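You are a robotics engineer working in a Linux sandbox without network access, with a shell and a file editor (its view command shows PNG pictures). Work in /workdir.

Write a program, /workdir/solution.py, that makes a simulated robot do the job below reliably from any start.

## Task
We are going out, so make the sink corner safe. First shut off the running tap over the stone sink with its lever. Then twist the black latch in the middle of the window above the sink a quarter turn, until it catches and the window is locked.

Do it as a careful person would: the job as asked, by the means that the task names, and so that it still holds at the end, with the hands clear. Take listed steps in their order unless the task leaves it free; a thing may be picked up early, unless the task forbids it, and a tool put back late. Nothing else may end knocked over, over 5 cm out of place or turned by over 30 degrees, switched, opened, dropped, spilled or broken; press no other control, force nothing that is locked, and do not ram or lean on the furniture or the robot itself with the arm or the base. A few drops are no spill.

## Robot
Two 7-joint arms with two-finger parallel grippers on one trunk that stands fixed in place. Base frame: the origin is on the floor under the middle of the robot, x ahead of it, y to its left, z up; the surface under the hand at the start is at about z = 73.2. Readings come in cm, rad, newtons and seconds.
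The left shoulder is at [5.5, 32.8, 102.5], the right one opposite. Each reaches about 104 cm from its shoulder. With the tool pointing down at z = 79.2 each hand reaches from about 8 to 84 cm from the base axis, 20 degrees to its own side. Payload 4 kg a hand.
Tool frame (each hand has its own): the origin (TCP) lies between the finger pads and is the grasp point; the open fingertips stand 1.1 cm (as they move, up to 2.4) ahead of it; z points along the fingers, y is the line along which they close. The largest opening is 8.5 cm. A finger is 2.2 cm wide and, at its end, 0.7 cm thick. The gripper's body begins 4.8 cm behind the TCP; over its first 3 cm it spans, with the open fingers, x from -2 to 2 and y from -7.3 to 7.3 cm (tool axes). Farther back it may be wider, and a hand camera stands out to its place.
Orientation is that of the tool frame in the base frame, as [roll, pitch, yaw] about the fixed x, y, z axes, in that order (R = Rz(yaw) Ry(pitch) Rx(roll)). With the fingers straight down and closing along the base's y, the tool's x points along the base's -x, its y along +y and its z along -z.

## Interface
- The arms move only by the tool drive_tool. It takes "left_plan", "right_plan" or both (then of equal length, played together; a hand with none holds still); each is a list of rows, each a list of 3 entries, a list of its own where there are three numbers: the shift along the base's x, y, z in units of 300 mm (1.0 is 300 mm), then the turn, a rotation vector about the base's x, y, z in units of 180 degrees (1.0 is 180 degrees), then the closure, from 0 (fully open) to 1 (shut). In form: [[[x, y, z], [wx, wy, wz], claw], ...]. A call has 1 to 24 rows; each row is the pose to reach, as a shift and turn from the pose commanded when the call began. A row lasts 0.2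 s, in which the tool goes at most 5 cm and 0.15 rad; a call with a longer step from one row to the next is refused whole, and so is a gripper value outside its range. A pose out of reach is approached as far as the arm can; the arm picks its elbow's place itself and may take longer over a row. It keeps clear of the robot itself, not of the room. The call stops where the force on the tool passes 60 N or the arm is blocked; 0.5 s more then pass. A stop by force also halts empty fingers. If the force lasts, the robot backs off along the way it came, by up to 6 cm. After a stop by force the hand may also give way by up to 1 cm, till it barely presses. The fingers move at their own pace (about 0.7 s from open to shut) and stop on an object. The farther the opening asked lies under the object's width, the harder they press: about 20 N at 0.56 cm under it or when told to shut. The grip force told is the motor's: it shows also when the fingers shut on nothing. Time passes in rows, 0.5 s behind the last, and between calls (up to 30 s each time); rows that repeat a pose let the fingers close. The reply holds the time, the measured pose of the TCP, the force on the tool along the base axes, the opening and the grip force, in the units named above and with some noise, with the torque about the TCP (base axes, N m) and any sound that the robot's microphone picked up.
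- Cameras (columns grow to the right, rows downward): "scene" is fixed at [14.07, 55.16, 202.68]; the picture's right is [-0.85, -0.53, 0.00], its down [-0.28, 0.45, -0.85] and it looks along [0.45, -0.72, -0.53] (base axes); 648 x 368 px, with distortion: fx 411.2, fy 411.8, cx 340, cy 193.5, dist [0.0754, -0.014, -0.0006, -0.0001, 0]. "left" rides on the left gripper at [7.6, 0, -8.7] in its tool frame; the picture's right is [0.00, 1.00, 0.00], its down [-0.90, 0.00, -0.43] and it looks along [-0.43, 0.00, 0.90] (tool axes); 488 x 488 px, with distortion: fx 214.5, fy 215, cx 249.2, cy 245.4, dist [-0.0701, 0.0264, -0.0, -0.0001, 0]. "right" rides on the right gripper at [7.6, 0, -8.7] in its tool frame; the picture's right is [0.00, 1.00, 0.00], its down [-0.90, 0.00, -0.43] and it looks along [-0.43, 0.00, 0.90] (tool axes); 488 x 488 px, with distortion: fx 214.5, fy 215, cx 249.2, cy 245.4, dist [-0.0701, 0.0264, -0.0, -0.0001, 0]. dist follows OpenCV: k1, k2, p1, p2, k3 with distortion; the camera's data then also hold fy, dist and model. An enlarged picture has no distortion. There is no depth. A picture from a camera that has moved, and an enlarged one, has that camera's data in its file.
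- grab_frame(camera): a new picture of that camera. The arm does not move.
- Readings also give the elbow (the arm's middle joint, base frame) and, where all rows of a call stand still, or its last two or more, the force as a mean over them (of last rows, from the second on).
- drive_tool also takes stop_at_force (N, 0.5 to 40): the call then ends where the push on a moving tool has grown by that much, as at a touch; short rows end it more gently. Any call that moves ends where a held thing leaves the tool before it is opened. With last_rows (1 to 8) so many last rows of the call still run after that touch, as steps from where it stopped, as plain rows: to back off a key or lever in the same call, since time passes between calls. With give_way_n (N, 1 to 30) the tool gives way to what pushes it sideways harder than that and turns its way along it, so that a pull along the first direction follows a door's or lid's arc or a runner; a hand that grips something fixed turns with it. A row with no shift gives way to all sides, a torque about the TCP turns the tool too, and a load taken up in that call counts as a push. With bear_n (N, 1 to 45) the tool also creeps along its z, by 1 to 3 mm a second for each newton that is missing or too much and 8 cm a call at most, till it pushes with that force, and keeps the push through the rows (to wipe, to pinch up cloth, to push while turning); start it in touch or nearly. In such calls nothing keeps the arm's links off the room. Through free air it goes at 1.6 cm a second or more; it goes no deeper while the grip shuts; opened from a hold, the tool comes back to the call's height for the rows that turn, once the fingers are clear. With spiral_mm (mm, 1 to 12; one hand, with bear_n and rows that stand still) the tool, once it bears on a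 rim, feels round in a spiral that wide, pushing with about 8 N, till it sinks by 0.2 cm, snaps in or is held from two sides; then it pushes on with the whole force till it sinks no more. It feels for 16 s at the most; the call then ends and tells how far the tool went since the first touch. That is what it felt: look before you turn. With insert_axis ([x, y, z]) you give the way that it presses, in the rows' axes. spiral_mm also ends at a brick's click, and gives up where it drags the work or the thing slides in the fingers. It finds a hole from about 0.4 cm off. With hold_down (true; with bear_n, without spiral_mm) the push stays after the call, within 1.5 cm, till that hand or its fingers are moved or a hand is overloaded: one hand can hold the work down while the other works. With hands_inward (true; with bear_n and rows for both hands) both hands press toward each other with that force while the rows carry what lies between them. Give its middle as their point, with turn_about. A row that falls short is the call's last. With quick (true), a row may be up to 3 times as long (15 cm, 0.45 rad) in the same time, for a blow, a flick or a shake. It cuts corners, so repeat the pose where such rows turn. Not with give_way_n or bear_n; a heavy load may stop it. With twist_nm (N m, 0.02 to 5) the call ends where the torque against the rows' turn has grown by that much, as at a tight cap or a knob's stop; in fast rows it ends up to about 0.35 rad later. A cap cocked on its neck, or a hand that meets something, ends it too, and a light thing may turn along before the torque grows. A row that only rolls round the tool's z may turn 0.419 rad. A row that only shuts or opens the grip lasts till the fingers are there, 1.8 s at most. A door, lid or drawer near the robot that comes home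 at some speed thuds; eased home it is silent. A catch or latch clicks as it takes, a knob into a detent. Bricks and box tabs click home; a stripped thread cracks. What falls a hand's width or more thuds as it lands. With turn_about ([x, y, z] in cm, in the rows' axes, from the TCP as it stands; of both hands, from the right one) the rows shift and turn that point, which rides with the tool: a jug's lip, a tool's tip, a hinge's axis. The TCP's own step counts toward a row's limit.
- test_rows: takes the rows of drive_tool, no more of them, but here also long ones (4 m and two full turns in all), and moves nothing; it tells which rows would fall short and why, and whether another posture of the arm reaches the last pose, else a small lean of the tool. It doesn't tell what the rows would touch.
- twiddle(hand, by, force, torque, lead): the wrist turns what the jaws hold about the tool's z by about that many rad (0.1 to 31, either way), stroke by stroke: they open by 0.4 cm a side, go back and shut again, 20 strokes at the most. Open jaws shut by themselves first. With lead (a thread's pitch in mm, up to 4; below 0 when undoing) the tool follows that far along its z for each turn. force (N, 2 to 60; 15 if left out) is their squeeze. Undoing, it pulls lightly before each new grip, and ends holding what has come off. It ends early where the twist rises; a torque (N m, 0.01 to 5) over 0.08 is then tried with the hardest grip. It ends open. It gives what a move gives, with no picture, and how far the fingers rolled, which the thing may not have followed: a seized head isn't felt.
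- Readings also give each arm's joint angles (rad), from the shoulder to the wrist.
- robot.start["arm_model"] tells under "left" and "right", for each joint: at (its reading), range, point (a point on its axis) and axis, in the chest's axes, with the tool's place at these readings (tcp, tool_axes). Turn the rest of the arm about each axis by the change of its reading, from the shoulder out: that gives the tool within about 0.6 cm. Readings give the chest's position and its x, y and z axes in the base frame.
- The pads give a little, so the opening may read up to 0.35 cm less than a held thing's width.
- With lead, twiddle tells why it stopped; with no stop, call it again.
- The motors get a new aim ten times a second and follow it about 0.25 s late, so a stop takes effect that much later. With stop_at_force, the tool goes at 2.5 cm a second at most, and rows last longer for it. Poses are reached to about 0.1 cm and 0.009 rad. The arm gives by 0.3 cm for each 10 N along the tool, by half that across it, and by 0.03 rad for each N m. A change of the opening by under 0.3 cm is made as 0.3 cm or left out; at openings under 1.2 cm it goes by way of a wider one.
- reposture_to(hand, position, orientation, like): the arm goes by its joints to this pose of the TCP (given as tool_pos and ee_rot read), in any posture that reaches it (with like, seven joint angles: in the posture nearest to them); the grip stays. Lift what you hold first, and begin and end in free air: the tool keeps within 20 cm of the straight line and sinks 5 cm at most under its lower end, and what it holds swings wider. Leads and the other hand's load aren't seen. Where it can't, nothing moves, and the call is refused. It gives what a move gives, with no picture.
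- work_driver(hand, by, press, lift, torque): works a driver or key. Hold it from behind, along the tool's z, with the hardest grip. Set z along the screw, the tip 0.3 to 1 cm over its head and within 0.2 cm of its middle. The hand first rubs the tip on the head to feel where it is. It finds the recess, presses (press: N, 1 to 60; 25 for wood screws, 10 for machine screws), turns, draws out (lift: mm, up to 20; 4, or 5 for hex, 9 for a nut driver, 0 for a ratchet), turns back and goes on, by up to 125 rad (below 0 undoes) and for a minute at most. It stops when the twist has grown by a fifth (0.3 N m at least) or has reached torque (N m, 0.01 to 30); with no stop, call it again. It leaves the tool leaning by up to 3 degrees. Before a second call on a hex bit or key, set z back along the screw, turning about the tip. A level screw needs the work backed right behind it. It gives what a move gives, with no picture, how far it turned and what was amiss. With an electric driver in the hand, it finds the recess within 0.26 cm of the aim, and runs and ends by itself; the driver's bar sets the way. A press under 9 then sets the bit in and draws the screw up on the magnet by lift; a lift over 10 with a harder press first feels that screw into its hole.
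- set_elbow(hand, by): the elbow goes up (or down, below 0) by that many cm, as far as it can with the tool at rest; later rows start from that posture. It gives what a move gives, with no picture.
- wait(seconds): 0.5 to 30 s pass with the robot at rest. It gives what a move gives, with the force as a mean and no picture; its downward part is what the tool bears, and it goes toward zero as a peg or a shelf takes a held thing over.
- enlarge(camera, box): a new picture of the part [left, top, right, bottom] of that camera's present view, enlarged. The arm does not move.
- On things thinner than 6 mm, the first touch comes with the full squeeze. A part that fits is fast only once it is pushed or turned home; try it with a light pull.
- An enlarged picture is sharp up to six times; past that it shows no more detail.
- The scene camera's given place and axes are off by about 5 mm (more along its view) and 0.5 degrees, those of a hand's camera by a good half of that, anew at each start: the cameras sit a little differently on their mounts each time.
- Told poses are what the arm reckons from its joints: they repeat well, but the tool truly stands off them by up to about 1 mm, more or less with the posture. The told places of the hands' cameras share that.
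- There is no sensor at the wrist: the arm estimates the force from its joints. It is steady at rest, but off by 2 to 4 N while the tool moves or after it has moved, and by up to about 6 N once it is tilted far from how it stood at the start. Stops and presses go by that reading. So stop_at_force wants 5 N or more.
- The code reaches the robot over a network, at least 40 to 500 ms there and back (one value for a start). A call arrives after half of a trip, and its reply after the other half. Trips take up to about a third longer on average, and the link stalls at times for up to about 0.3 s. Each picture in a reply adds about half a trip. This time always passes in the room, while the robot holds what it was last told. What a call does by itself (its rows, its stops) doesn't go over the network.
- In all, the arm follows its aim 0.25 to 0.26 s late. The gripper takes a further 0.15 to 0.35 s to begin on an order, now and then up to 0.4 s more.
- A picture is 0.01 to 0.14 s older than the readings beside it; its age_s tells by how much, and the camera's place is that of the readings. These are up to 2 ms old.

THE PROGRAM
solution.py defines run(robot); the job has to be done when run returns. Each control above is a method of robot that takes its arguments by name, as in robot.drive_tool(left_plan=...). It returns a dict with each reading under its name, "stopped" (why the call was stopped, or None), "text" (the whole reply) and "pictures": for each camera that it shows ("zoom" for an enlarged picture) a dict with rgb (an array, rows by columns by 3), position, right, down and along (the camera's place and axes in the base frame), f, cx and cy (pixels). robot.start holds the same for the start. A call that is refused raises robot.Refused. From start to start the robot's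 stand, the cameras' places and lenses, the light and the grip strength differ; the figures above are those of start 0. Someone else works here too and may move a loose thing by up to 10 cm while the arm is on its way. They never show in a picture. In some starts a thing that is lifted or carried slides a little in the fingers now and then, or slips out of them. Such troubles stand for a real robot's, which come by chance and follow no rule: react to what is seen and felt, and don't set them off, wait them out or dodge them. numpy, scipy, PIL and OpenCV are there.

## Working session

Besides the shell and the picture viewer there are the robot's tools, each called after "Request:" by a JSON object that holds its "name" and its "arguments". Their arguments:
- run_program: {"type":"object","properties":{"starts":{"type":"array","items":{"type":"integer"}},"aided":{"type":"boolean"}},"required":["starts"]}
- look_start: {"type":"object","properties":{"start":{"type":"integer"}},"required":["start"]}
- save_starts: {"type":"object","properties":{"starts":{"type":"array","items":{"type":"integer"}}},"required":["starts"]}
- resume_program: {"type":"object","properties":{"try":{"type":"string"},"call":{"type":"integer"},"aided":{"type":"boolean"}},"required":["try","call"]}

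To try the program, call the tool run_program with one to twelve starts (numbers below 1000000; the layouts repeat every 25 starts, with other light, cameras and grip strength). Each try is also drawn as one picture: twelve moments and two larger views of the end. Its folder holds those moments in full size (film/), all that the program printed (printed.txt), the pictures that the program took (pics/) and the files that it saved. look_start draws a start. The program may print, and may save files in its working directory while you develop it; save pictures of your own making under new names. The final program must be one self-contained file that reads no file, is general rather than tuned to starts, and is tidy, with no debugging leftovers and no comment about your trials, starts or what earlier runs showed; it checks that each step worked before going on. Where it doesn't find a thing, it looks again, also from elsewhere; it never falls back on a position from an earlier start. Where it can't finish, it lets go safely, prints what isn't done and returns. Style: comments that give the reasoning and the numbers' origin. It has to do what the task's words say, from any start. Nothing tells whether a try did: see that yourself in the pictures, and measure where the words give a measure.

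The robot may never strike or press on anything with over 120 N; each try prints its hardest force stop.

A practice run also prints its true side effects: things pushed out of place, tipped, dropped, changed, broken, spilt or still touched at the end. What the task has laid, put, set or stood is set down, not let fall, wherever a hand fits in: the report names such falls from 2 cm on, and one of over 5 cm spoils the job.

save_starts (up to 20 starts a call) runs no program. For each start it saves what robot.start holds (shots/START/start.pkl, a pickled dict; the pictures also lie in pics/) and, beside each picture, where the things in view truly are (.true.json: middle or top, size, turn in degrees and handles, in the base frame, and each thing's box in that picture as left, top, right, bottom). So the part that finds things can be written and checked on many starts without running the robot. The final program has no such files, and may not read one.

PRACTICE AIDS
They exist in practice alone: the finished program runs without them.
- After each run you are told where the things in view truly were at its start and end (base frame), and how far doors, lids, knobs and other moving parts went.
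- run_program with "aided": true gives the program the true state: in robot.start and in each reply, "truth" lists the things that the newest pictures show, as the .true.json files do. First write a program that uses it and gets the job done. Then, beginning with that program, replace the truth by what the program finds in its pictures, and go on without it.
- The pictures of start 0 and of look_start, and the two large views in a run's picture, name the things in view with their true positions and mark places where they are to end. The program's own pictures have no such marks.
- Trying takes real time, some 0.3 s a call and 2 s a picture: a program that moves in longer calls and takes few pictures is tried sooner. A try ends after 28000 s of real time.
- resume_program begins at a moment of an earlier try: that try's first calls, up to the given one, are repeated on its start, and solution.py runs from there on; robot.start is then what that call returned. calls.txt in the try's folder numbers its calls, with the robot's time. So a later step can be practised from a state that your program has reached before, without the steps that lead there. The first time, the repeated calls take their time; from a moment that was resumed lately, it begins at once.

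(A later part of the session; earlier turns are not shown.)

View /workdir/m.png

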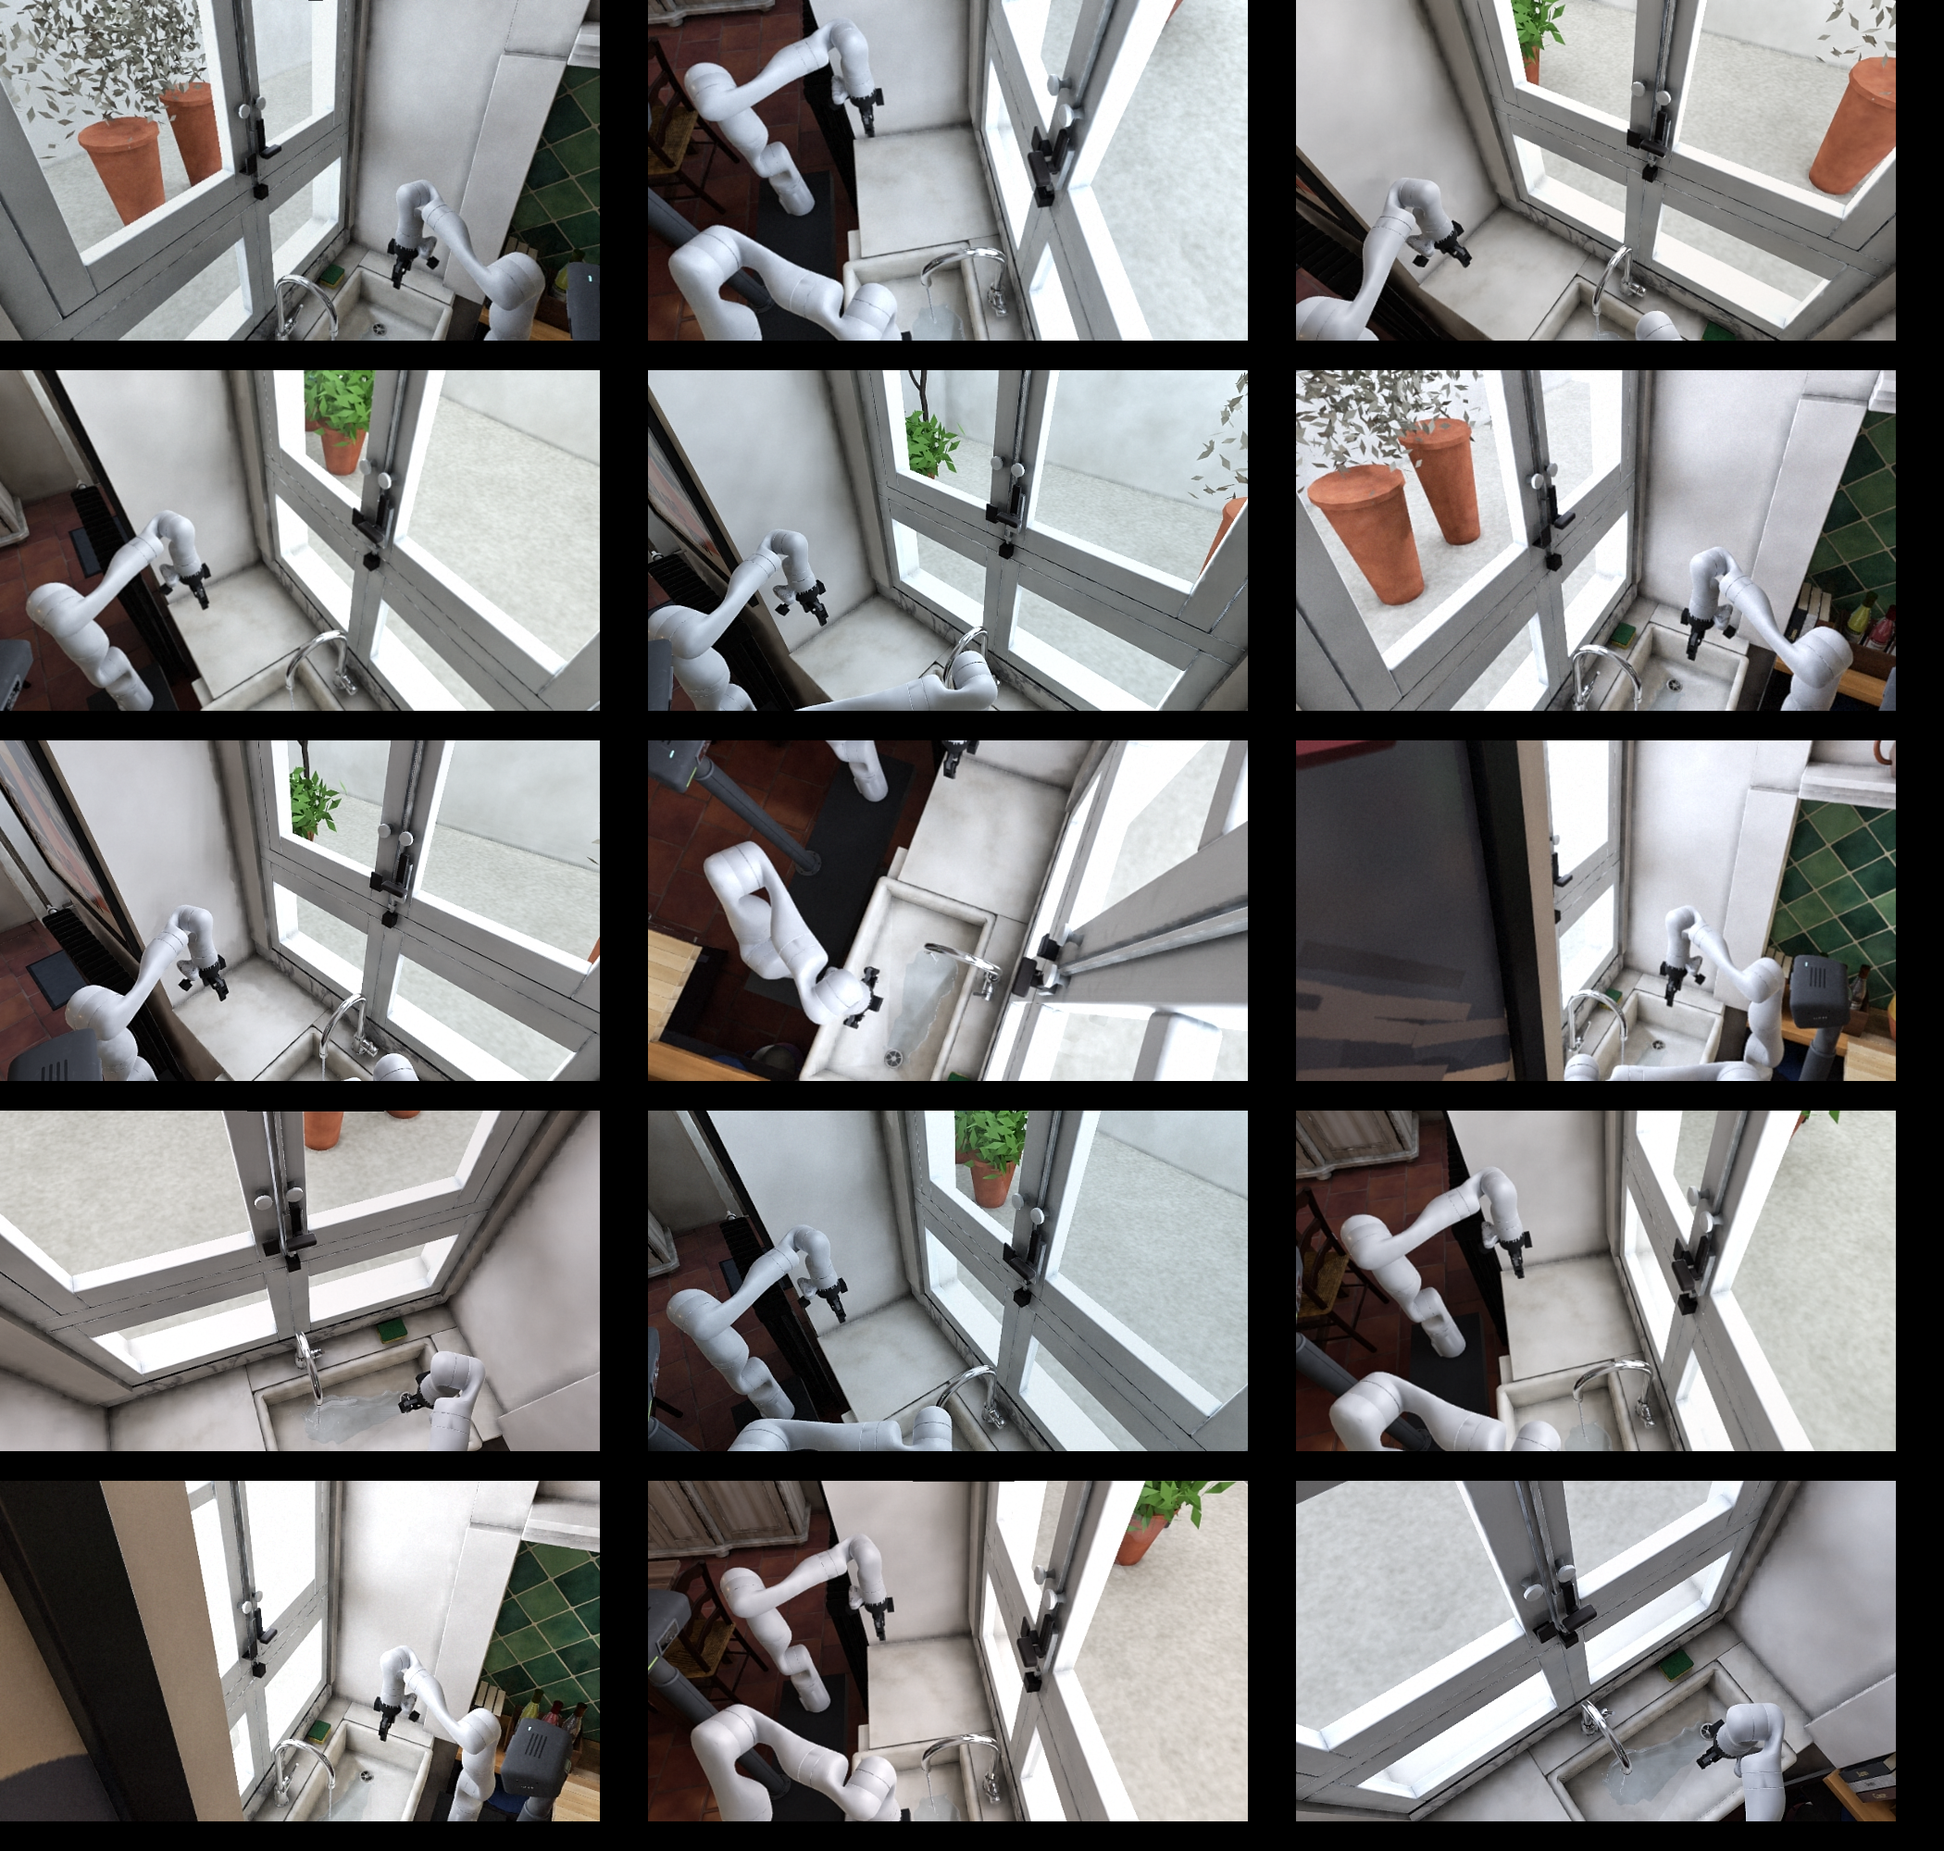

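```bash
mkdir -p /workdir/dev; cd /workdir; cat > dev/kin.py <<'EOF'
import numpy as np, pickle
from scipy.spatial.transform import Rotation as Rot
from scipy.optimize import least_squares
S=pickle.load(open('/workdir/shots/0/start.pkl','rb'))
def fk(hand,q):
    m=S['arm_model'][hand]
    R=np.eye(3);t=np.zeros(3);pts=[]
    for i in range(7):
        p=np.array(m['point'][i]);a=np.array(m['axis'][i]);a=a/np.linalg.norm(a)
        pts.append(R@p+t+[0,0,102.5])
        Ri=Rot.from_rotvec(a*(q[i]-m['at'][i])).as_matrix()
        t=t+R@(p-Ri@p);R=R@Ri
    return R@np.array(m['tcp'])+t+[0,0,102.5],R@np.array(m['tool_axes']).T,np.array(pts)
def frame(z,xh):
    z=np.array(z,float);z/=np.linalg.norm(z);x=np.array(xh,float);x-=z*(x@z);x/=np.linalg.norm(x)
    return np.c_[x,np.cross(z,x),z]
def ik(hand,p,R,q0,w=0.3):
    rng=np.array(S['arm_model'][hand]['range'])
    def f(q):
        a,b,_=fk(hand,q)
        return np.r_[a-p,30*Rot.from_matrix(b@R.T).as_rotvec(),w*(q-q0)]
    r=least_squares(f,np.clip(q0,rng[:,0]+1e-3,rng[:,1]-1e-3),bounds=(rng[:,0],rng[:,1]))
    return r.x,np.linalg.norm(r.fun[:6])
EOF
cat > solution.py <<'EOF'
import numpy as np, pickle
from scipy.spatial.transform import Rotation as Rot
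def frame(z,xh):
    z=np.array(z,float);z/=np.linalg.norm(z);x=np.array(xh,float);x-=z*(x@z);x/=np.linalg.norm(x)
    return np.c_[x,np.cross(z,x),z]
class A:
    def __init__(s,robot): s.r=robot; s.last=robot.start; s.log=[]
    def pose(s,h): return np.array(s.last[h+'_tool_pos']),Rot.from_euler('xyz',s.last[h+'_ee_rot']).as_matrix()
    def go(s,h,p,R,claw=0,**kw):
        p0,R0=s.pose(h); d=np.array(p)-p0; w=Rot.from_matrix(R@R0.T).as_rotvec()
        n=int(max(np.linalg.norm(d)/4,np.linalg.norm(w)/0.13,0))+1
        rows=[[list(d*k/n/30),list(w*k/n/np.pi),claw] for k in range(1,n+1)]
        s.last=s.r.drive_tool(**{h+'_plan':rows},**kw)
        print('go',h,np.round(p,1),'->',s.last[h+'_tool_pos'],s.last[h+'_joint angles'],s.last[h+'_elbow'],s.last['stopped'],list(s.last.get('pictures',{})))
    def shot(s,h,target=None,half=60):
        r=s.r.grab_frame(camera=h); pic=r['pictures'][h]; s.log.append(pic)
        if target is not None:
            d=np.array(target)-pic['position']; u=pic['cx']+pic['f']*(d@pic['right'])/(d@pic['along']); v=pic['cy']+pic['f']*(d@pic['down'])/(d@pic['along'])
            r=s.r.enlarge(camera=h,box=[int(u-half),int(v-half),int(u+half),int(v+half)]); z=r['pictures']['zoom']; s.log.append(z)
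            print({k:(v if k!='rgb' else v.shape) for k,v in z.items()})
def run(robot):
    a=A(robot); T={t['name']:t for t in robot.start['truth']} if isinstance(robot.start['truth'],list) else None
    print(robot.start['truth'])
    lev=np.array([65,-13,97.]); lat=np.array([68,-10,159.])
    a.go('right',[38,-28,112],frame([0.8,0.3,-0.5],[0,0,-1]))
    print(a.last['text'])
    a.shot('right',lev+[-5,3,5],110); a.shot('right',lev,41)
    a.go('right',[52,-27,108],frame([0.6,0.6,-0.5],[0,0,-1]))
    a.shot('right',lev,60)
    a.go('right',[58,-28,108],frame([0.3,0.8,-0.5],[0,0,-1]))
    a.shot('right',lev,60)
    a.go('right',[42,-18,108],frame([0.9,0.1,-0.3],[0,0,-1]))
    a.shot('right',lev,60)
    a.go('right',[38,-28,125],frame([1,0,0.0],[0,0,-1]))
    a.shot('right')
    a.go('right',[42,-25,145],frame([1,0.2,0.2],[0,0,-1]))
    a.shot('right',lat,60)
    a.go('right',[55,-10,159],frame([1,0,0],[0,0,-1]))
    a.shot('right',lat,90)
    a.go('right',[55,-10,159],frame([1,0,0],[0,1,0]))
    a.shot('right',lat,90)
    a.go('right',[55,-10,159],frame([1,0,0],[0,0,-1]))
    r=robot.enlarge(camera='scene',box=[230,100,338,220])
    pickle.dump(a.log,open('log.pkl','wb'))
EOF
```

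```text
(no output)
```

Request:
{"name": "run_program", "arguments": {"starts": [0], "aided": true}}

```text
start 0: the program ran to its end; ended at 27 s after 27 calls; force stops 0; side effects: none; picture: runs/002_start0/film.png
truly, at the start (base frame, cm): tap lever middle [65.3, -13.0, 95.0], turned to 20.0 degrees (shut 0.0, open 40.0); sink window latch middle [69.1, -9.9, 160.2], turned to 90.0 degrees (shut 0.0, open 90.0); mixer tap spout middle [58.2, -7.0, 115.2], turned to 0.0 degrees (shut 0.0, open 60.0); sponge middle [66.5, -41.0, 89.8]
truly, at the end (base frame, cm): tap lever middle [65.3, -13.0, 95.0], turned to 20.0 degrees (shut 0.0, open 40.0); sink window latch middle [69.1, -9.9, 160.2], turned to 90.0 degrees (shut 0.0, open 90.0); sink window lower locking rod middle [71.4, -8.5, 153.1], slid to 2.6 (shut -0.1, open 2.8); mixer tap spout middle [58.2, -7.0, 115.2], turned to 0.0 degrees (shut 0.0, open 60.0)
truly, parts that move: tap lever turns from 0 (shut) to 40 (open) degrees: 20 at the start, 20 to 20 on the way, 20 at the end; sink window latch turns from 0 (shut) to 90 (open) degrees: 90 at the start, 90 to 90 on the way, 90 at the end; mixer tap spout turns from 0 (shut) to 60 (open) degrees: 0 at the start, 0 to 0 on the way, 0 at the end; sink window lower locking rod slides from -1 (shut) to 28 (open) mm: 26 at the start, 26 to 26 on the way, 26 at the end
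, -1.068] [10.51, -38.5, 144.0] None []
{'position': array([ 44.01, -34.97, 105.8 ]), 'right': array([-0.7086,  0.7057,  0.0013]), 'down': array([0.0681, 0.0665, 0.9955]), 'along': array([ 0.7024,  0.7054, -0.0951]), 'f': 855.8, 'cx': 228.3, 'cy': 412.6, 'age_s': 0.101, 'rgb': (488, 488, 3)}
go right [ 58 -28 108] -> [57.93, -28.03, 108.03] [-0.724, 0.534, -0.433, 1.602, -0.904, 1.213, -1.171] [21.49, -47.51, 138.8] None []
{'position': array([ 53.89, -38.66, 105.76]), 'right': array([-0.9349,  0.355 , -0.0023]), 'down': array([0.0276, 0.079 , 0.9965]), 'along': array([ 0.354 ,  0.9315, -0.0837]), 'f': 853.4, 'cx': 285.6, 'cy': 440.9, 'age_s': 0.106, 'rgb': (488, 488, 3)}
go right [ 42 -18 108] -> [47.44, -21.45, 107.95] [-1.367, -0.154, -1.084, 2.532, -2.026, 0.867, -0.707] [3.7, -26.3, 144.0] None []
{'position': array([ 37.84, -26.67, 104.22]), 'right': array([-0.4682,  0.8831, -0.0281]), 'down': array([-5.970e-02,  2.000e-04,  9.983e-01]), 'along': array([0.8816, 0.469 , 0.0526]), 'f': 849.8, 'cx': 257.1, 'cy': 500.9, 'age_s': 0.109, 'rgb': (488, 488, 3)}
go right [ 38 -28 125] -> [47.35, -21.66, 108.53] [-1.655, -0.374, -1.131, 2.529, -1.885, 1.148, -0.88] [6.4, -17.11, 141.5] None []
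go right [ 42 -25 145] -> [41.95, -24.92, 145.1] [-1.482, -0.827, -0.232, 2.105, -1.902, 1.424, -1.829] [2.7, -2.1, 130.8] None []
{'position': array([ 34.99, -26.33, 135.82]), 'right': array([-0.1962,  0.9806,  0.0014]), 'down': array([-0.5803, -0.1173,  0.8059]), 'along': array([0.7904, 0.1574, 0.5919]), 'f': 852.8, 'cx': 48.9, 'cy': 294.6, 'age_s': 0.093, 'rgb': (488, 488, 3)}
go right [ 55 -10 159] -> [55.08, -10.1, 158.88] [-1.808, -0.836, -0.463, 1.059, -1.578, 1.218, -2.88] [12.78, -2.28, 130.49] None []
{'position': array([ 46.41, -10.1 , 151.17]), 'right': array([-0.003 ,  1.    ,  0.0013]), 'down': array([-0.4359, -0.0025,  0.9   ]), 'along': array([0.9   , 0.0021, 0.4359]), 'f': 565.6, 'cx': 244.5, 'cy': 305.4, 'age_s': 0.1, 'rgb': (488, 488, 3)}
go right [ 55 -10 159] -> [55.01, -9.91, 158.86] [-1.817, -0.843, -0.449, 1.063, -1.599, 1.229, -3.072] [13.09, -2.19, 130.22] None []
{'position': array([ 46.38,  -8.48, 151.36]), 'right': array([-0.0021,  0.9814,  0.1918]), 'down': array([-0.4344, -0.1736,  0.8839]), 'along': array([ 0.9007, -0.0815,  0.4267]), 'f': 565.6, 'cx': 247.2, 'cy': 305.4, 'age_s': 0.081, 'rgb': (488, 488, 3)}
go right [ 55 -10 159] -> [54.98, -10.08, 159.02] [-1.81, -0.833, -0.459, 1.063, -1.593, 1.223, -2.862] [12.8, -2.4, 130.6] None []
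```

```bash
cd /workdir; ls -R runs/002_start0 | head -60; cat runs/002_start0/printed.txt | cut -c1-400; cat runs/002_start0/calls.txt | cut -c1-200
```

```text
runs/002_start0:
calls.txt
film
film.png
log.pkl
pics
printed.txt
solution.py

runs/002_start0/film:
00_0s.png
01_0s.png
02_6s.png
03_6s.png
04_12s.png
05_12s.png
06_19s.png
07_19s.png
08_24s.png
09_24s.png
10_27s.png
11_27s.png

runs/002_start0/pics:
000_left.json
000_left.png
000_right.json
000_right.png
000_scene.json
000_scene.png
002_right.json
002_right.png
003_zoom.json
003_zoom.png
004_right.json
004_right.png
005_zoom.json
005_zoom.png
008_right.json
008_right.png
009_zoom.json
009_zoom.png
011_right.json
011_right.png
012_zoom.json
012_zoom.png
015_right.json
015_right.png
016_zoom.json
016_zoom.png
018_right.json
018_right.png
021_right.json
021_right.png
022_zoom.json
022_zoom.png
024_right.json
024_right.png
025_zoom.json
025_zoom.png
[{'name': 'tap lever', 'centre': [65.3, -13.0, 95.0], 'handles': [[63.1, -13.5, 101.2]], 'moves': 'turns', 'axis': [0.0, -1.0, 0.0], 'pivot': [66.0, -11.6, 93.2], 'now': 20.0, 'shut_open': [0.0, 40.0]}, {'name': 'sink window latch', 'centre': [69.1, -9.9, 160.2], 'handles': [[67.5, -10.0, 159.0]], 'moves': 'turns', 'axis': [1.0, 0.0, 0.0], 'pivot': [71.0, -10.0, 159.0], 'now': 90.0, 'shut_open': [
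go right [ 38 -28 112] -> [37.97, -28.08, 112.04] [-0.984, -0.541, -0.162, 2.461, -1.232, 1.112, -1.408] [-6.5, -15.18, 138.49] None []
t: 2.5
left_tool_pos: [37.38, 33.58, 112.98]
left_ee_rot: [3.142, 0.002, -3.14]
left_wrist_force: [-0.6, -1.1, -0.2]
left_ft_torque: [0.18, -0.17, -0.01]
left_width: 8.51
left_finger_force: 0.1
left_joint angles: [-1.862, -0.255, -1.456, 1.566, -0.255, 1.604, -2.742]
left_elbow: [8.22, 21.89, 142.99]
right_tool_pos: [37.97, -28.08, 112.04]
right_ee_rot: [-3.14, 1.045, -2.782]
right_wrist_force: [-1.4, -1.9, -1.4]
right_ft_torque: [0.37, -0.42, 0.11]
right_width: 8.51
right_finger_force: 0.0
right_joint angles: [-0.984, -0.541, -0.162, 2.461, -1.232, 1.112, -1.408]
right_elbow: [-6.5, -15.18, 138.49]
right joints allow a turn about the tool's z of: [1.745, -6.283]
chest position: [0.0, 0.0, 102.5]
chest axes: [[1.0, 0.0, 0.0], [0.0, 1.0, 0.0], [0.0, 0.0, 1.0]]
{'position': array([ 27.38, -32.02, 109.84]), 'right': array([-0.3514,  0.9362, -0.0026]), 'down': array([0.0793, 0.0325, 0.9963]), 'along': array([ 0.9328,  0.3499, -0.0857]), 'f': 456.5, 'cx': 131.8, 'cy': 301.0, 'age_s': 0.097, 'rgb': (488, 488, 3)}
{'position': array([ 27.37, -32.02, 109.84]), 'right': array([-0.3514,  0.9362, -0.0026]), 'down': array([0.0794, 0.0326, 0.9963]), 'along': array([ 0.9328,  0.3499, -0.0858]), 'f': 1255.9, 'cx': 107.9, 'cy': 519.4, 'age_s': 0.086, 'rgb': (488, 488, 3)}
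go right [ 52 -27 108] -> [52.11, -26.87, 107.96] [-0.806, 0.175, -0.417, 2.112, -1.279, 0.913, -1.068] [10.51, -38.5, 144.0] None []
{'position': array([ 44.01, -34.97, 105.8 ]), 'right': array([-0.7086,  0.7057,  0.0013]), 'down': array([0.0681, 0.0665, 0.9955]), 'along': array([ 0.7024,  0.7054, -0.0951]), 'f': 855.8, 'cx': 228.3, 'cy': 412.6, 'age_s': 0.101, 'rgb': (488, 488, 3)}
go right [ 58 -28 108] -> [57.93, -28.03, 108.03] [-0.724, 0.534, -0.433, 1.602, -0.904, 1.213, -1.171] [21.49, -47.51, 138.8] None []
{'position': array([ 53.89, -38.66, 105.76]), 'right': array([-0.9349,  0.355 , -0.0023]), 'down': array([0.0276, 0.079 , 0.9965]), 'along': array([ 0.354 ,  0.9315, -0.0837]), 'f': 853.4, 'cx': 285.6, 'cy': 440.9, 'age_s': 0.106, 'rgb': (488, 488, 3)}
go right [ 42 -18 108] -> [47.44, -21.45, 107.95] [-1.367, -0.154, -1.084, 2.532, -2.026, 0.867, -0.707] [3.7, -26.3, 144.0] None []
{'position': array([ 37.84, -26.67, 104.22]), 'right': array([-0.4682,  0.8831, -0.0281]), 'down': array([-5.970e-02,  2.000e-04,  9.983e-01]), 'along': array([0.8816, 0.469 , 0.0526]), 'f': 849.8, 'cx': 257.1, 'cy': 500.9, 'age_s': 0.109, 'rgb': (488, 488, 3)}
go right [ 38 -28 125] -> [47.35, -21.66, 108.53] [-1.655, -0.374, -1.131, 2.529, -1.885, 1.148, -0.88] [6.4, -17.11, 141.5] None []
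go right [ 42 -25 145] -> [41.95, -24.92, 145.1] [-1.482, -0.827, -0.232, 2.105, -1.902, 1.424, -1.829] [2.7, -2.1, 130.8] None []
{'position': array([ 34.99, -26.33, 135.82]), 'right': array([-0.1962,  0.9806,  0.0014]), 'down': array([-0.5803, -0.1173,  0.8059]), 'along': array([0.7904, 0.1574, 0.5919]), 'f': 852.8, 'cx': 48.9, 'cy': 294.6, 'age_s': 0.093, 'rgb': (488, 488, 3)}
go right [ 55 -10 159] -> [55.08, -10.1, 158.88] [-1.808, -0.836, -0.463, 1.059, -1.578, 1.218, -2.88] [12.78, -2.28, 130.49] None []
{'position': array([ 46.41, -10.1 , 151.17]), 'right': array([-0.003 ,  1.    ,  0.0013]), 'down': array([-0.4359, -0.0025,  0.9   ]), 'along': array([0.9   , 0.0021, 0.4359]), 'f': 565.6, 'cx': 244.5, 'cy': 305.4, 'age_s': 0.1, 'rgb': (488, 488, 3)}
go right [ 55 -10 159] -> [55.01, -9.91, 158.86] [-1.817, -0.843, -0.449, 1.063, -1.599, 1.229, -3.072] [13.09, -2.19, 130.22] None []
{'position': array([ 46.38,  -8.48, 151.36]), 'right': array([-0.0021,  0.9814,  0.1918]), 'down': array([-0.4344, -0.1736,  0.8839]), 'along': array([ 0.9007, -0.0815,  0.4267]), 'f': 565.6, 'cx': 247.2, 'cy': 305.4, 'age_s': 0.081, 'rgb': (488, 488, 3)}
go right [ 55 -10 159] -> [54.98, -10.08, 159.02] [-1.81, -0.833, -0.459, 1.063, -1.593, 1.223, -2.862] [12.8, -2.4, 130.6] None []
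1 2.5 s drive_tool
2 2.8 s grab_frame
3 3.3 s enlarge
4 3.7 s grab_frame
5 4.2 s enlarge
6 6.0 s drive_tool
7 6.3 s grab_frame
8 6.7 s enlarge
9 8.5 s drive_tool
10 8.8 s grab_frame
11 9.2 s enlarge
12 12.4 s drive_tool
13 12.7 s grab_frame
14 13.1 s enlarge
15 15.0 s drive_tool
16 15.3 s grab_frame
17 18.7 s drive_tool
18 19.0 s grab_frame
19 19.5 s enlarge
20 21.8 s drive_tool
21 22.1 s grab_frame
22 22.6 s enlarge
23 24.2 s drive_tool
24 24.5 s grab_frame
25 24.9 s enlarge
26 26.3 s drive_tool
27 26.6 s enlarge
```

View /workdir/runs/002_start0/film.png

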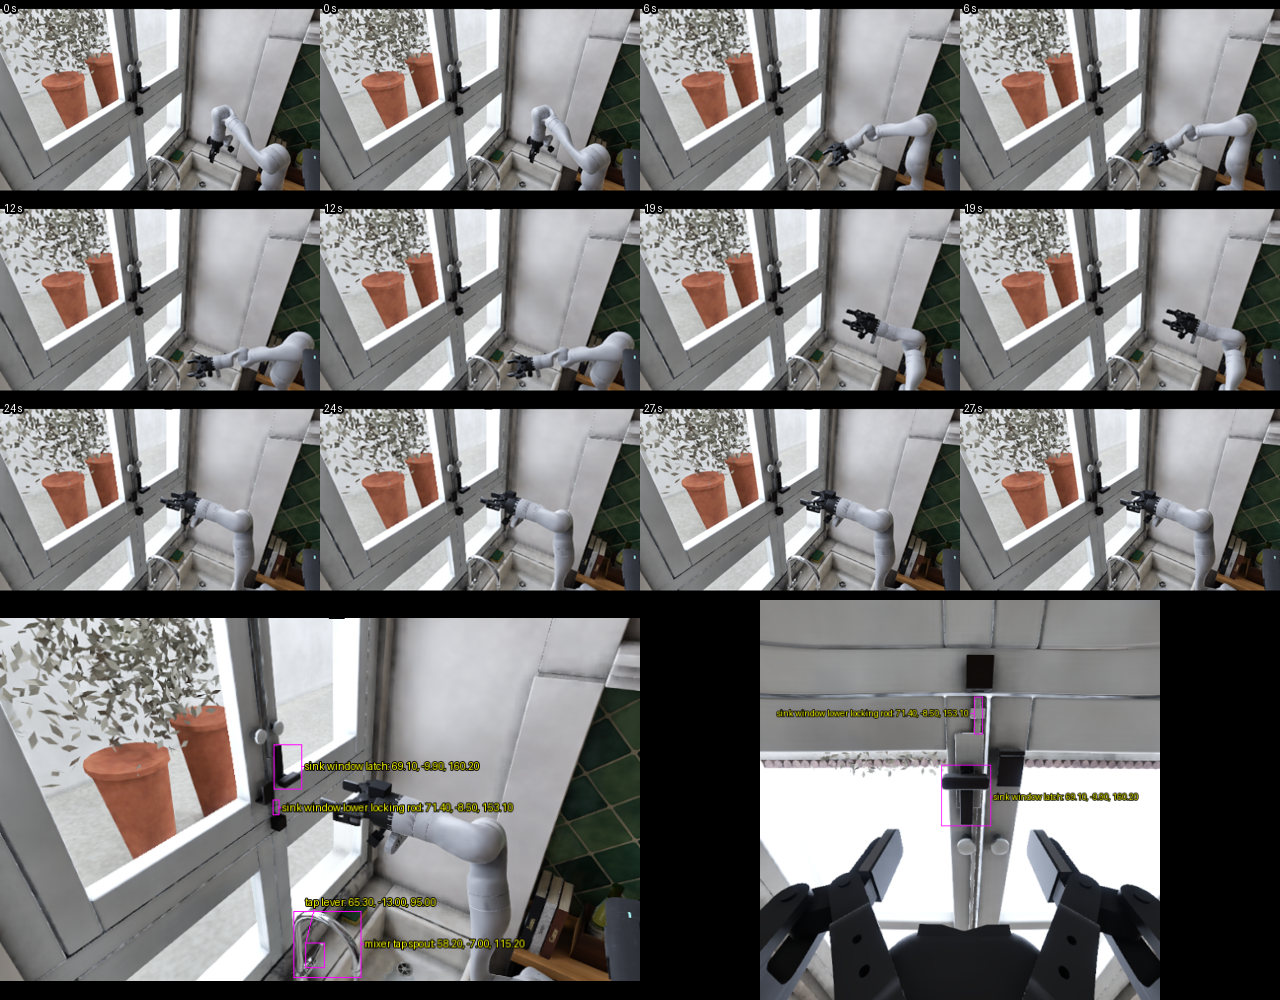

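```bash
cd /workdir; cat > dev/mont.py <<'EOF'
import sys,pickle,numpy as np
from PIL import Image
def mont(ims,out,cols=3,flip=False):
    w=max(i.shape[1] for i in ims);h=max(i.shape[0] for i in ims)
    rows=(len(ims)+cols-1)//cols
    W=np.zeros((h*rows,w*cols,3),np.uint8)
    for k,i in enumerate(ims):
        if i.ndim==2: i=np.dstack([i]*3)
        if flip: i=i[::-1,::-1]
        W[(k//cols)*h:(k//cols)*h+i.shape[0],(k%cols)*w:(k%cols)*w+i.shape[1]]=i
    Image.fromarray(W).save(out)
EOF
python -c "
import sys; sys.path.insert(0,'dev')
from mont import *
L=pickle.load(open('runs/002_start0/log.pkl','rb'))
print(len(L))
mont([p['rgb'] for p in L[:10] if p is not L[2]],'m.png',flip=True)
mont([p['rgb'] for p in L[10:]],'m2.png',flip=True)
"
```

```text
17
```

View /workdir/m.png

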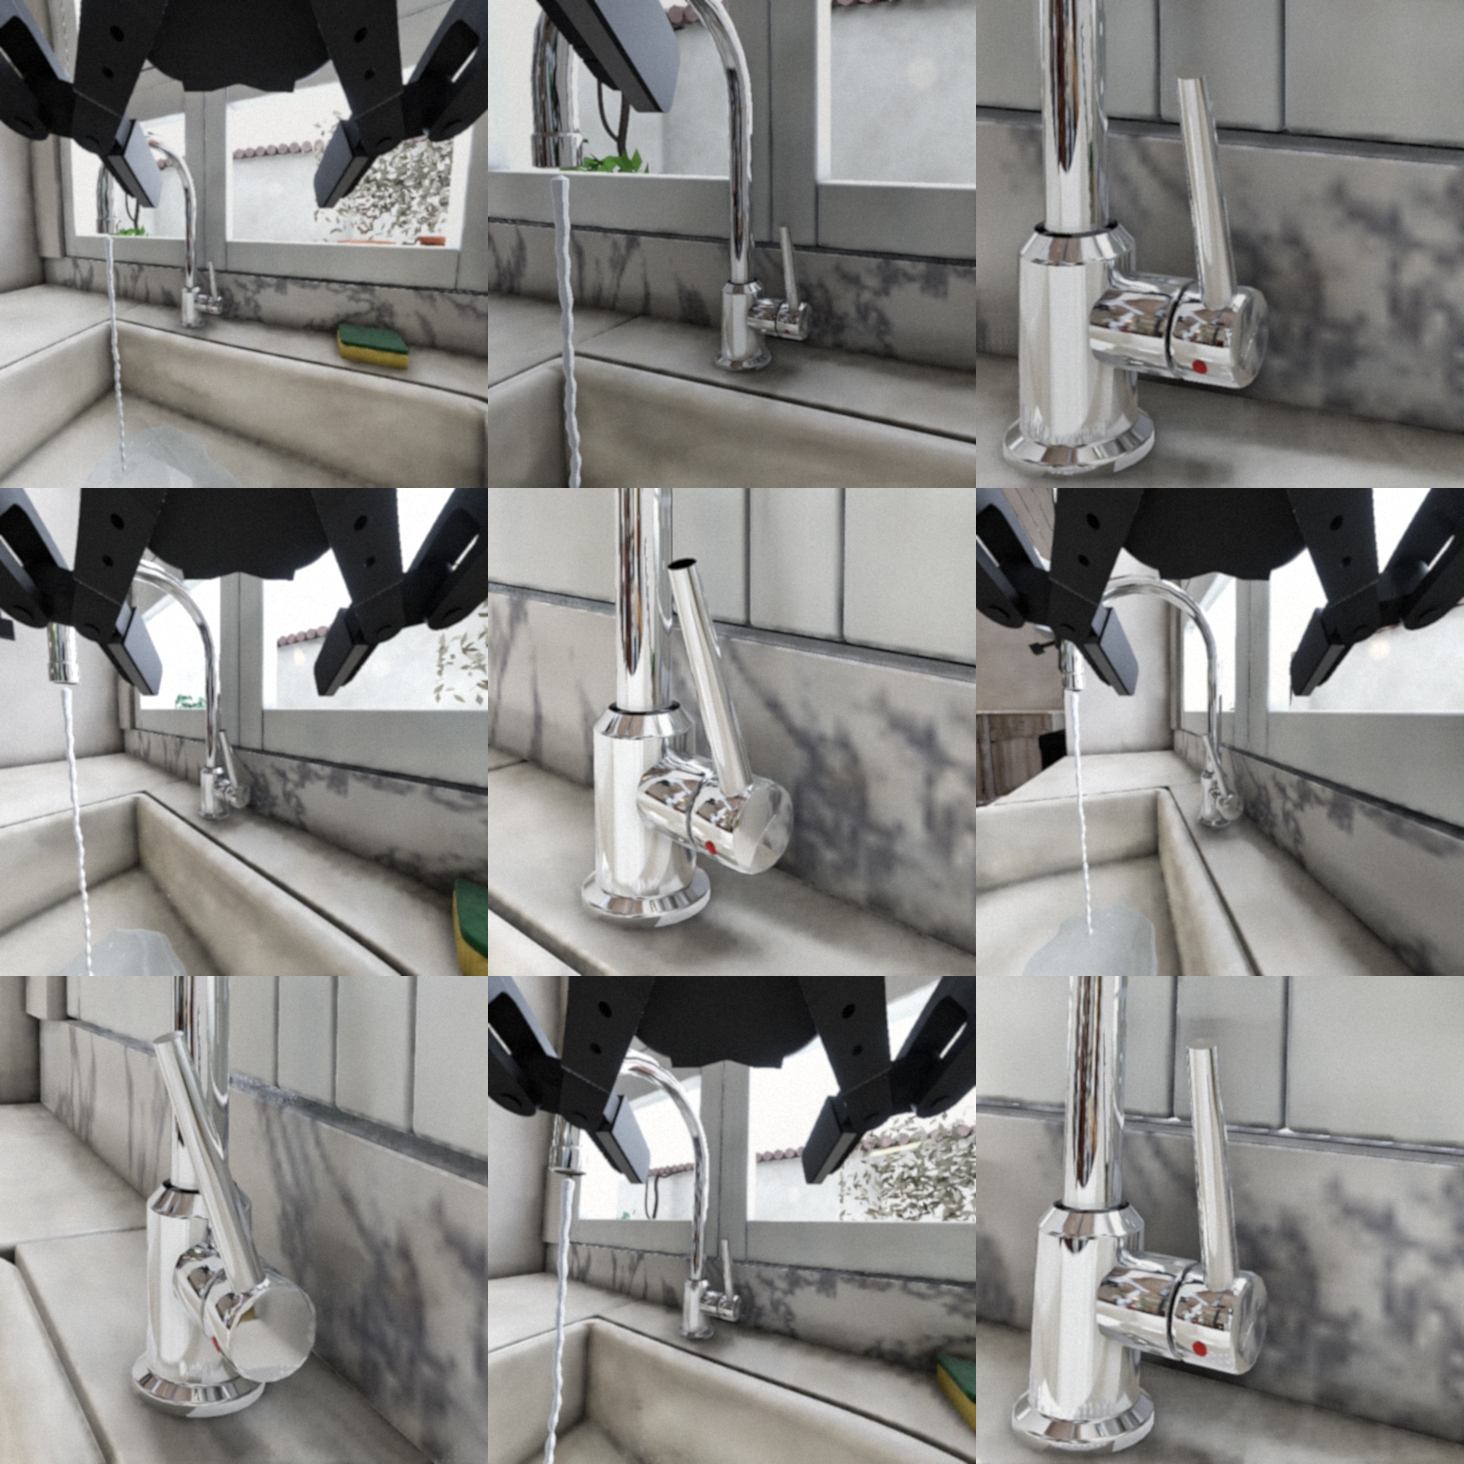

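View /workdir/m2.png

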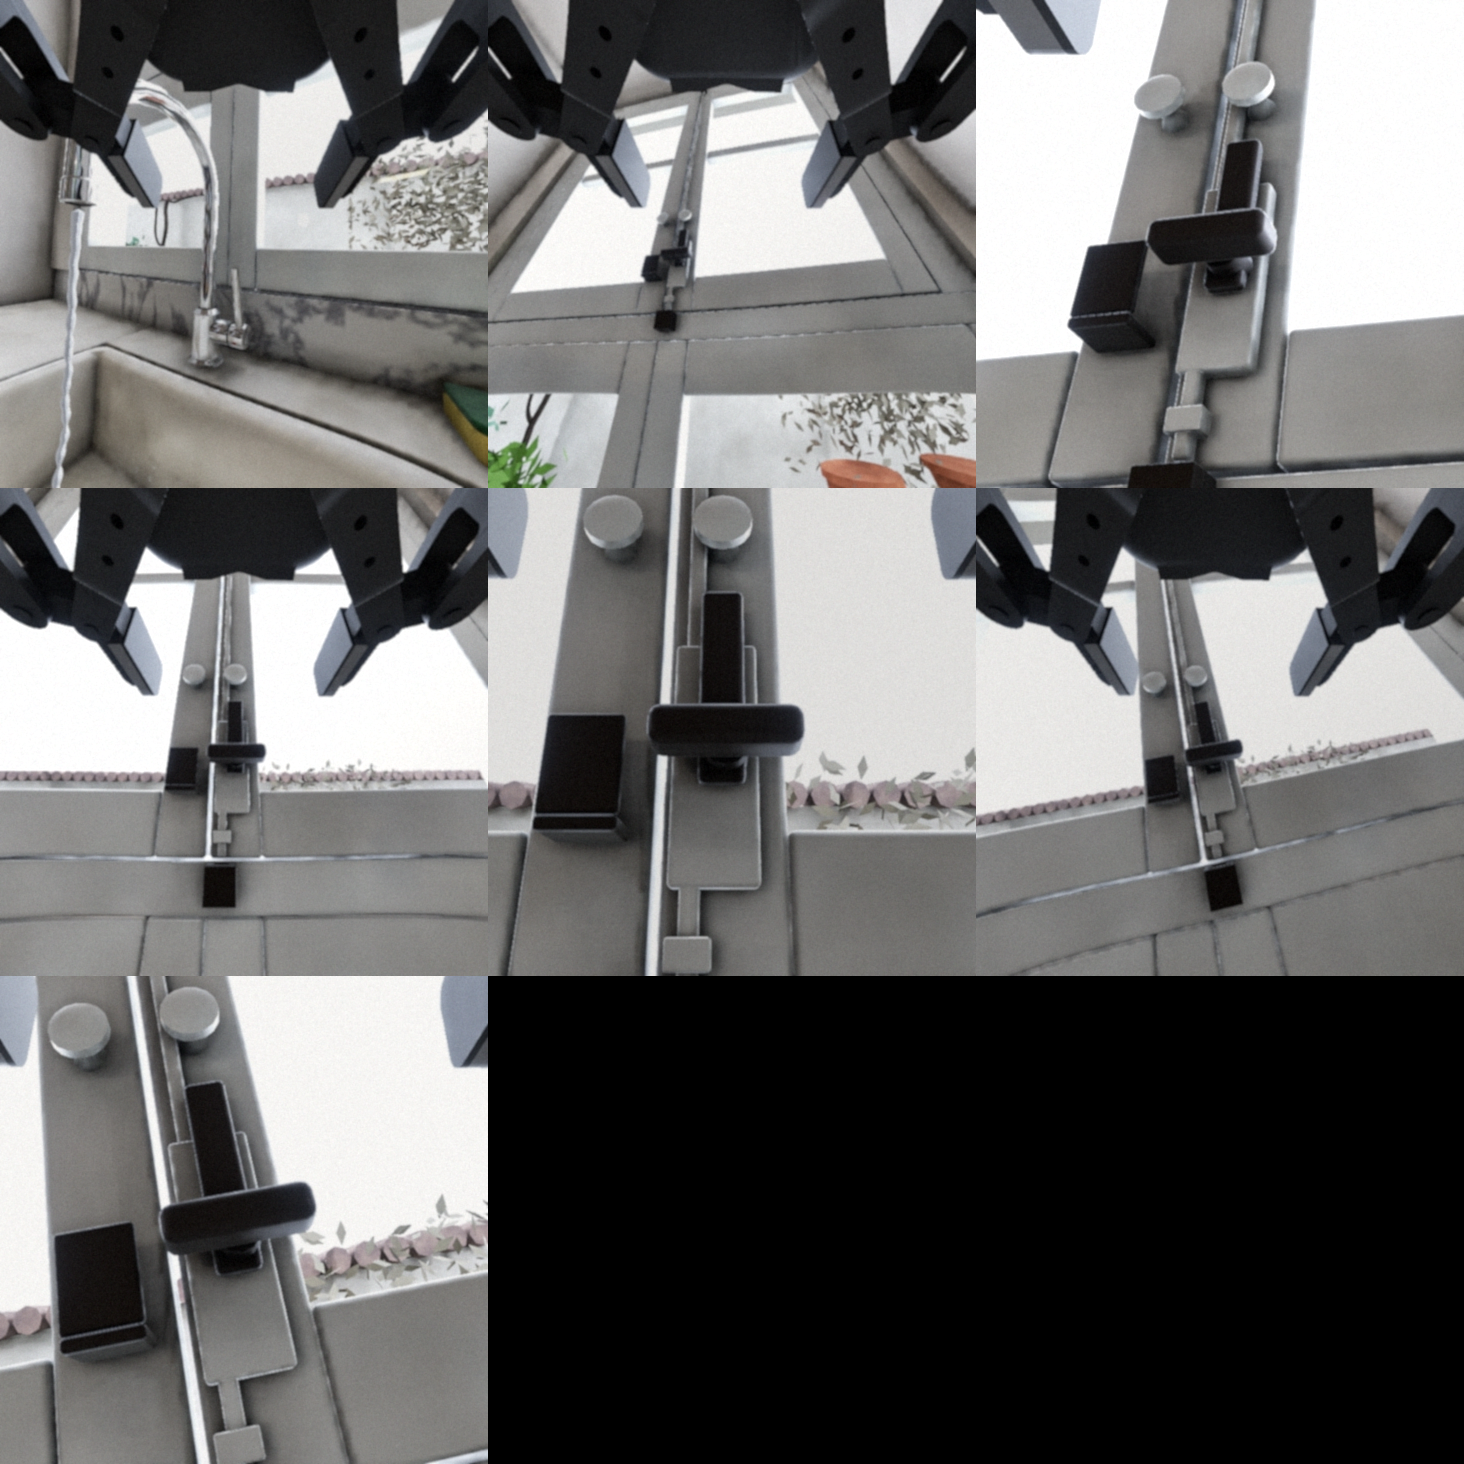

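```bash
cd /workdir; cat > dev/geo.py <<'EOF'
import numpy as np, cv2
def ray(p,u,v):
    K=np.array([[p['f'],0,p['cx']],[0,p.get('fy',p['f']),p['cy']],[0,0,1]])
    n=cv2.undistortPoints(np.array([[[u,v]]],float),K,np.array(p.get('dist',np.zeros(5)),float))[0,0]
    d=n[0]*p['right']+n[1]*p['down']+p['along']; return p['position'],d/np.linalg.norm(d)
def tri(rays):
    A=sum(np.eye(3)-np.outer(d,d) for o,d in rays); b=sum((np.eye(3)-np.outer(d,d))@o for o,d in rays)
    x=np.linalg.solve(A,b); return x,max(np.linalg.norm(np.cross(x-o,d)) for o,d in rays)
def proj(p,X):
    d=np.asarray(X,float)-p['position']; z=d@p['along']; x=d@p['right']/z; y=d@p['down']/z
    k=p.get('dist',np.zeros(5)); r=x*x+y*y; s=1+k[0]*r+k[1]*r*r
    return np.stack([p['cx']+p['f']*x*s,p['cy']+p.get('fy',p['f'])*y*s],-1)
EOF
python -c "
import sys; sys.path.insert(0,'dev')
from mont import *; from geo import *
L=pickle.load(open('runs/002_start0/log.pkl','rb'))
A,B=L[12],L[14]
def a(u,v): return ray(A,487-(u-976),487-v)
def b(u,v): return ray(B,487-(u-488),487-(v-488))
for n,p,q in [('tongue TL',(1229,140),(705,592)),('tongue TR',(1262,141),(743,592)),('keeper TL',(1086,246),(549,714)),('keeper TR',(1146,239),(625,714)),('keeper BL',(1068,319),(533,814)),('keeper BR',(1130,312),(618,814)),('knobL',(1157,92),(613,520)),('knobR',(1247,80),(722,519)),('barL',(1148,232),(648,720)),('barR',(1270,220),(803,720)),('plateBR',(1253,370),(761,886))]:
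    print(n,*[np.round(x,2) for x in tri([a(*p),b(*q)])])
def r(i,u,v,ox,oy): return ray(L[i],487-(u-ox),487-(v-oy))
print('dot',tri([r(3,1199,367,976,0),r(5,711,847,488,488),r(9,1199,1348,976,976)]))
print('tip',tri([r(3,1191,74,976,0),r(5,681,564,488,488),r(7,167,1039,0,976),r(9,1201,1043,976,976)]))
print('nozzle',tri([r(0,108,233,0,0),r(4,64,684,0,488),r(6,1075,690,976,488)]))
"
```

```text
tongue TL [ 69.19  -8.88 166.48] 0.13
tongue TR [ 69.69 -10.67 166.67] 0.01
keeper TL [ 67.84  -2.65 159.54] 0.04
keeper TR [ 68.17  -5.72 159.71] 0.03
keeper BL [ 68.29  -2.44 155.61] 0.05
keeper BR [ 68.22  -5.73 155.6 ] 0.03
knobL [ 68.25  -4.3  170.12] 0.13
knobR [ 68.7   -9.66 170.53] 0.11
barL [ 66.16  -6.99 158.68] 0.02
barR [ 66.85 -12.88 158.98] 0.08
plateBR [ 70.9  -11.26 153.26] 0.01
dot (array([ 64.45546108, -12.56101194,  92.4574486 ]), np.float64(0.1389771928595022))
tip (array([ 62.33201805, -13.46314881, 103.04166784]), np.float64(0.08633482890014306))
nozzle (array([ 46.70928176,  -6.86141996, 108.55432816]), np.float64(0.13616346669069282))
```

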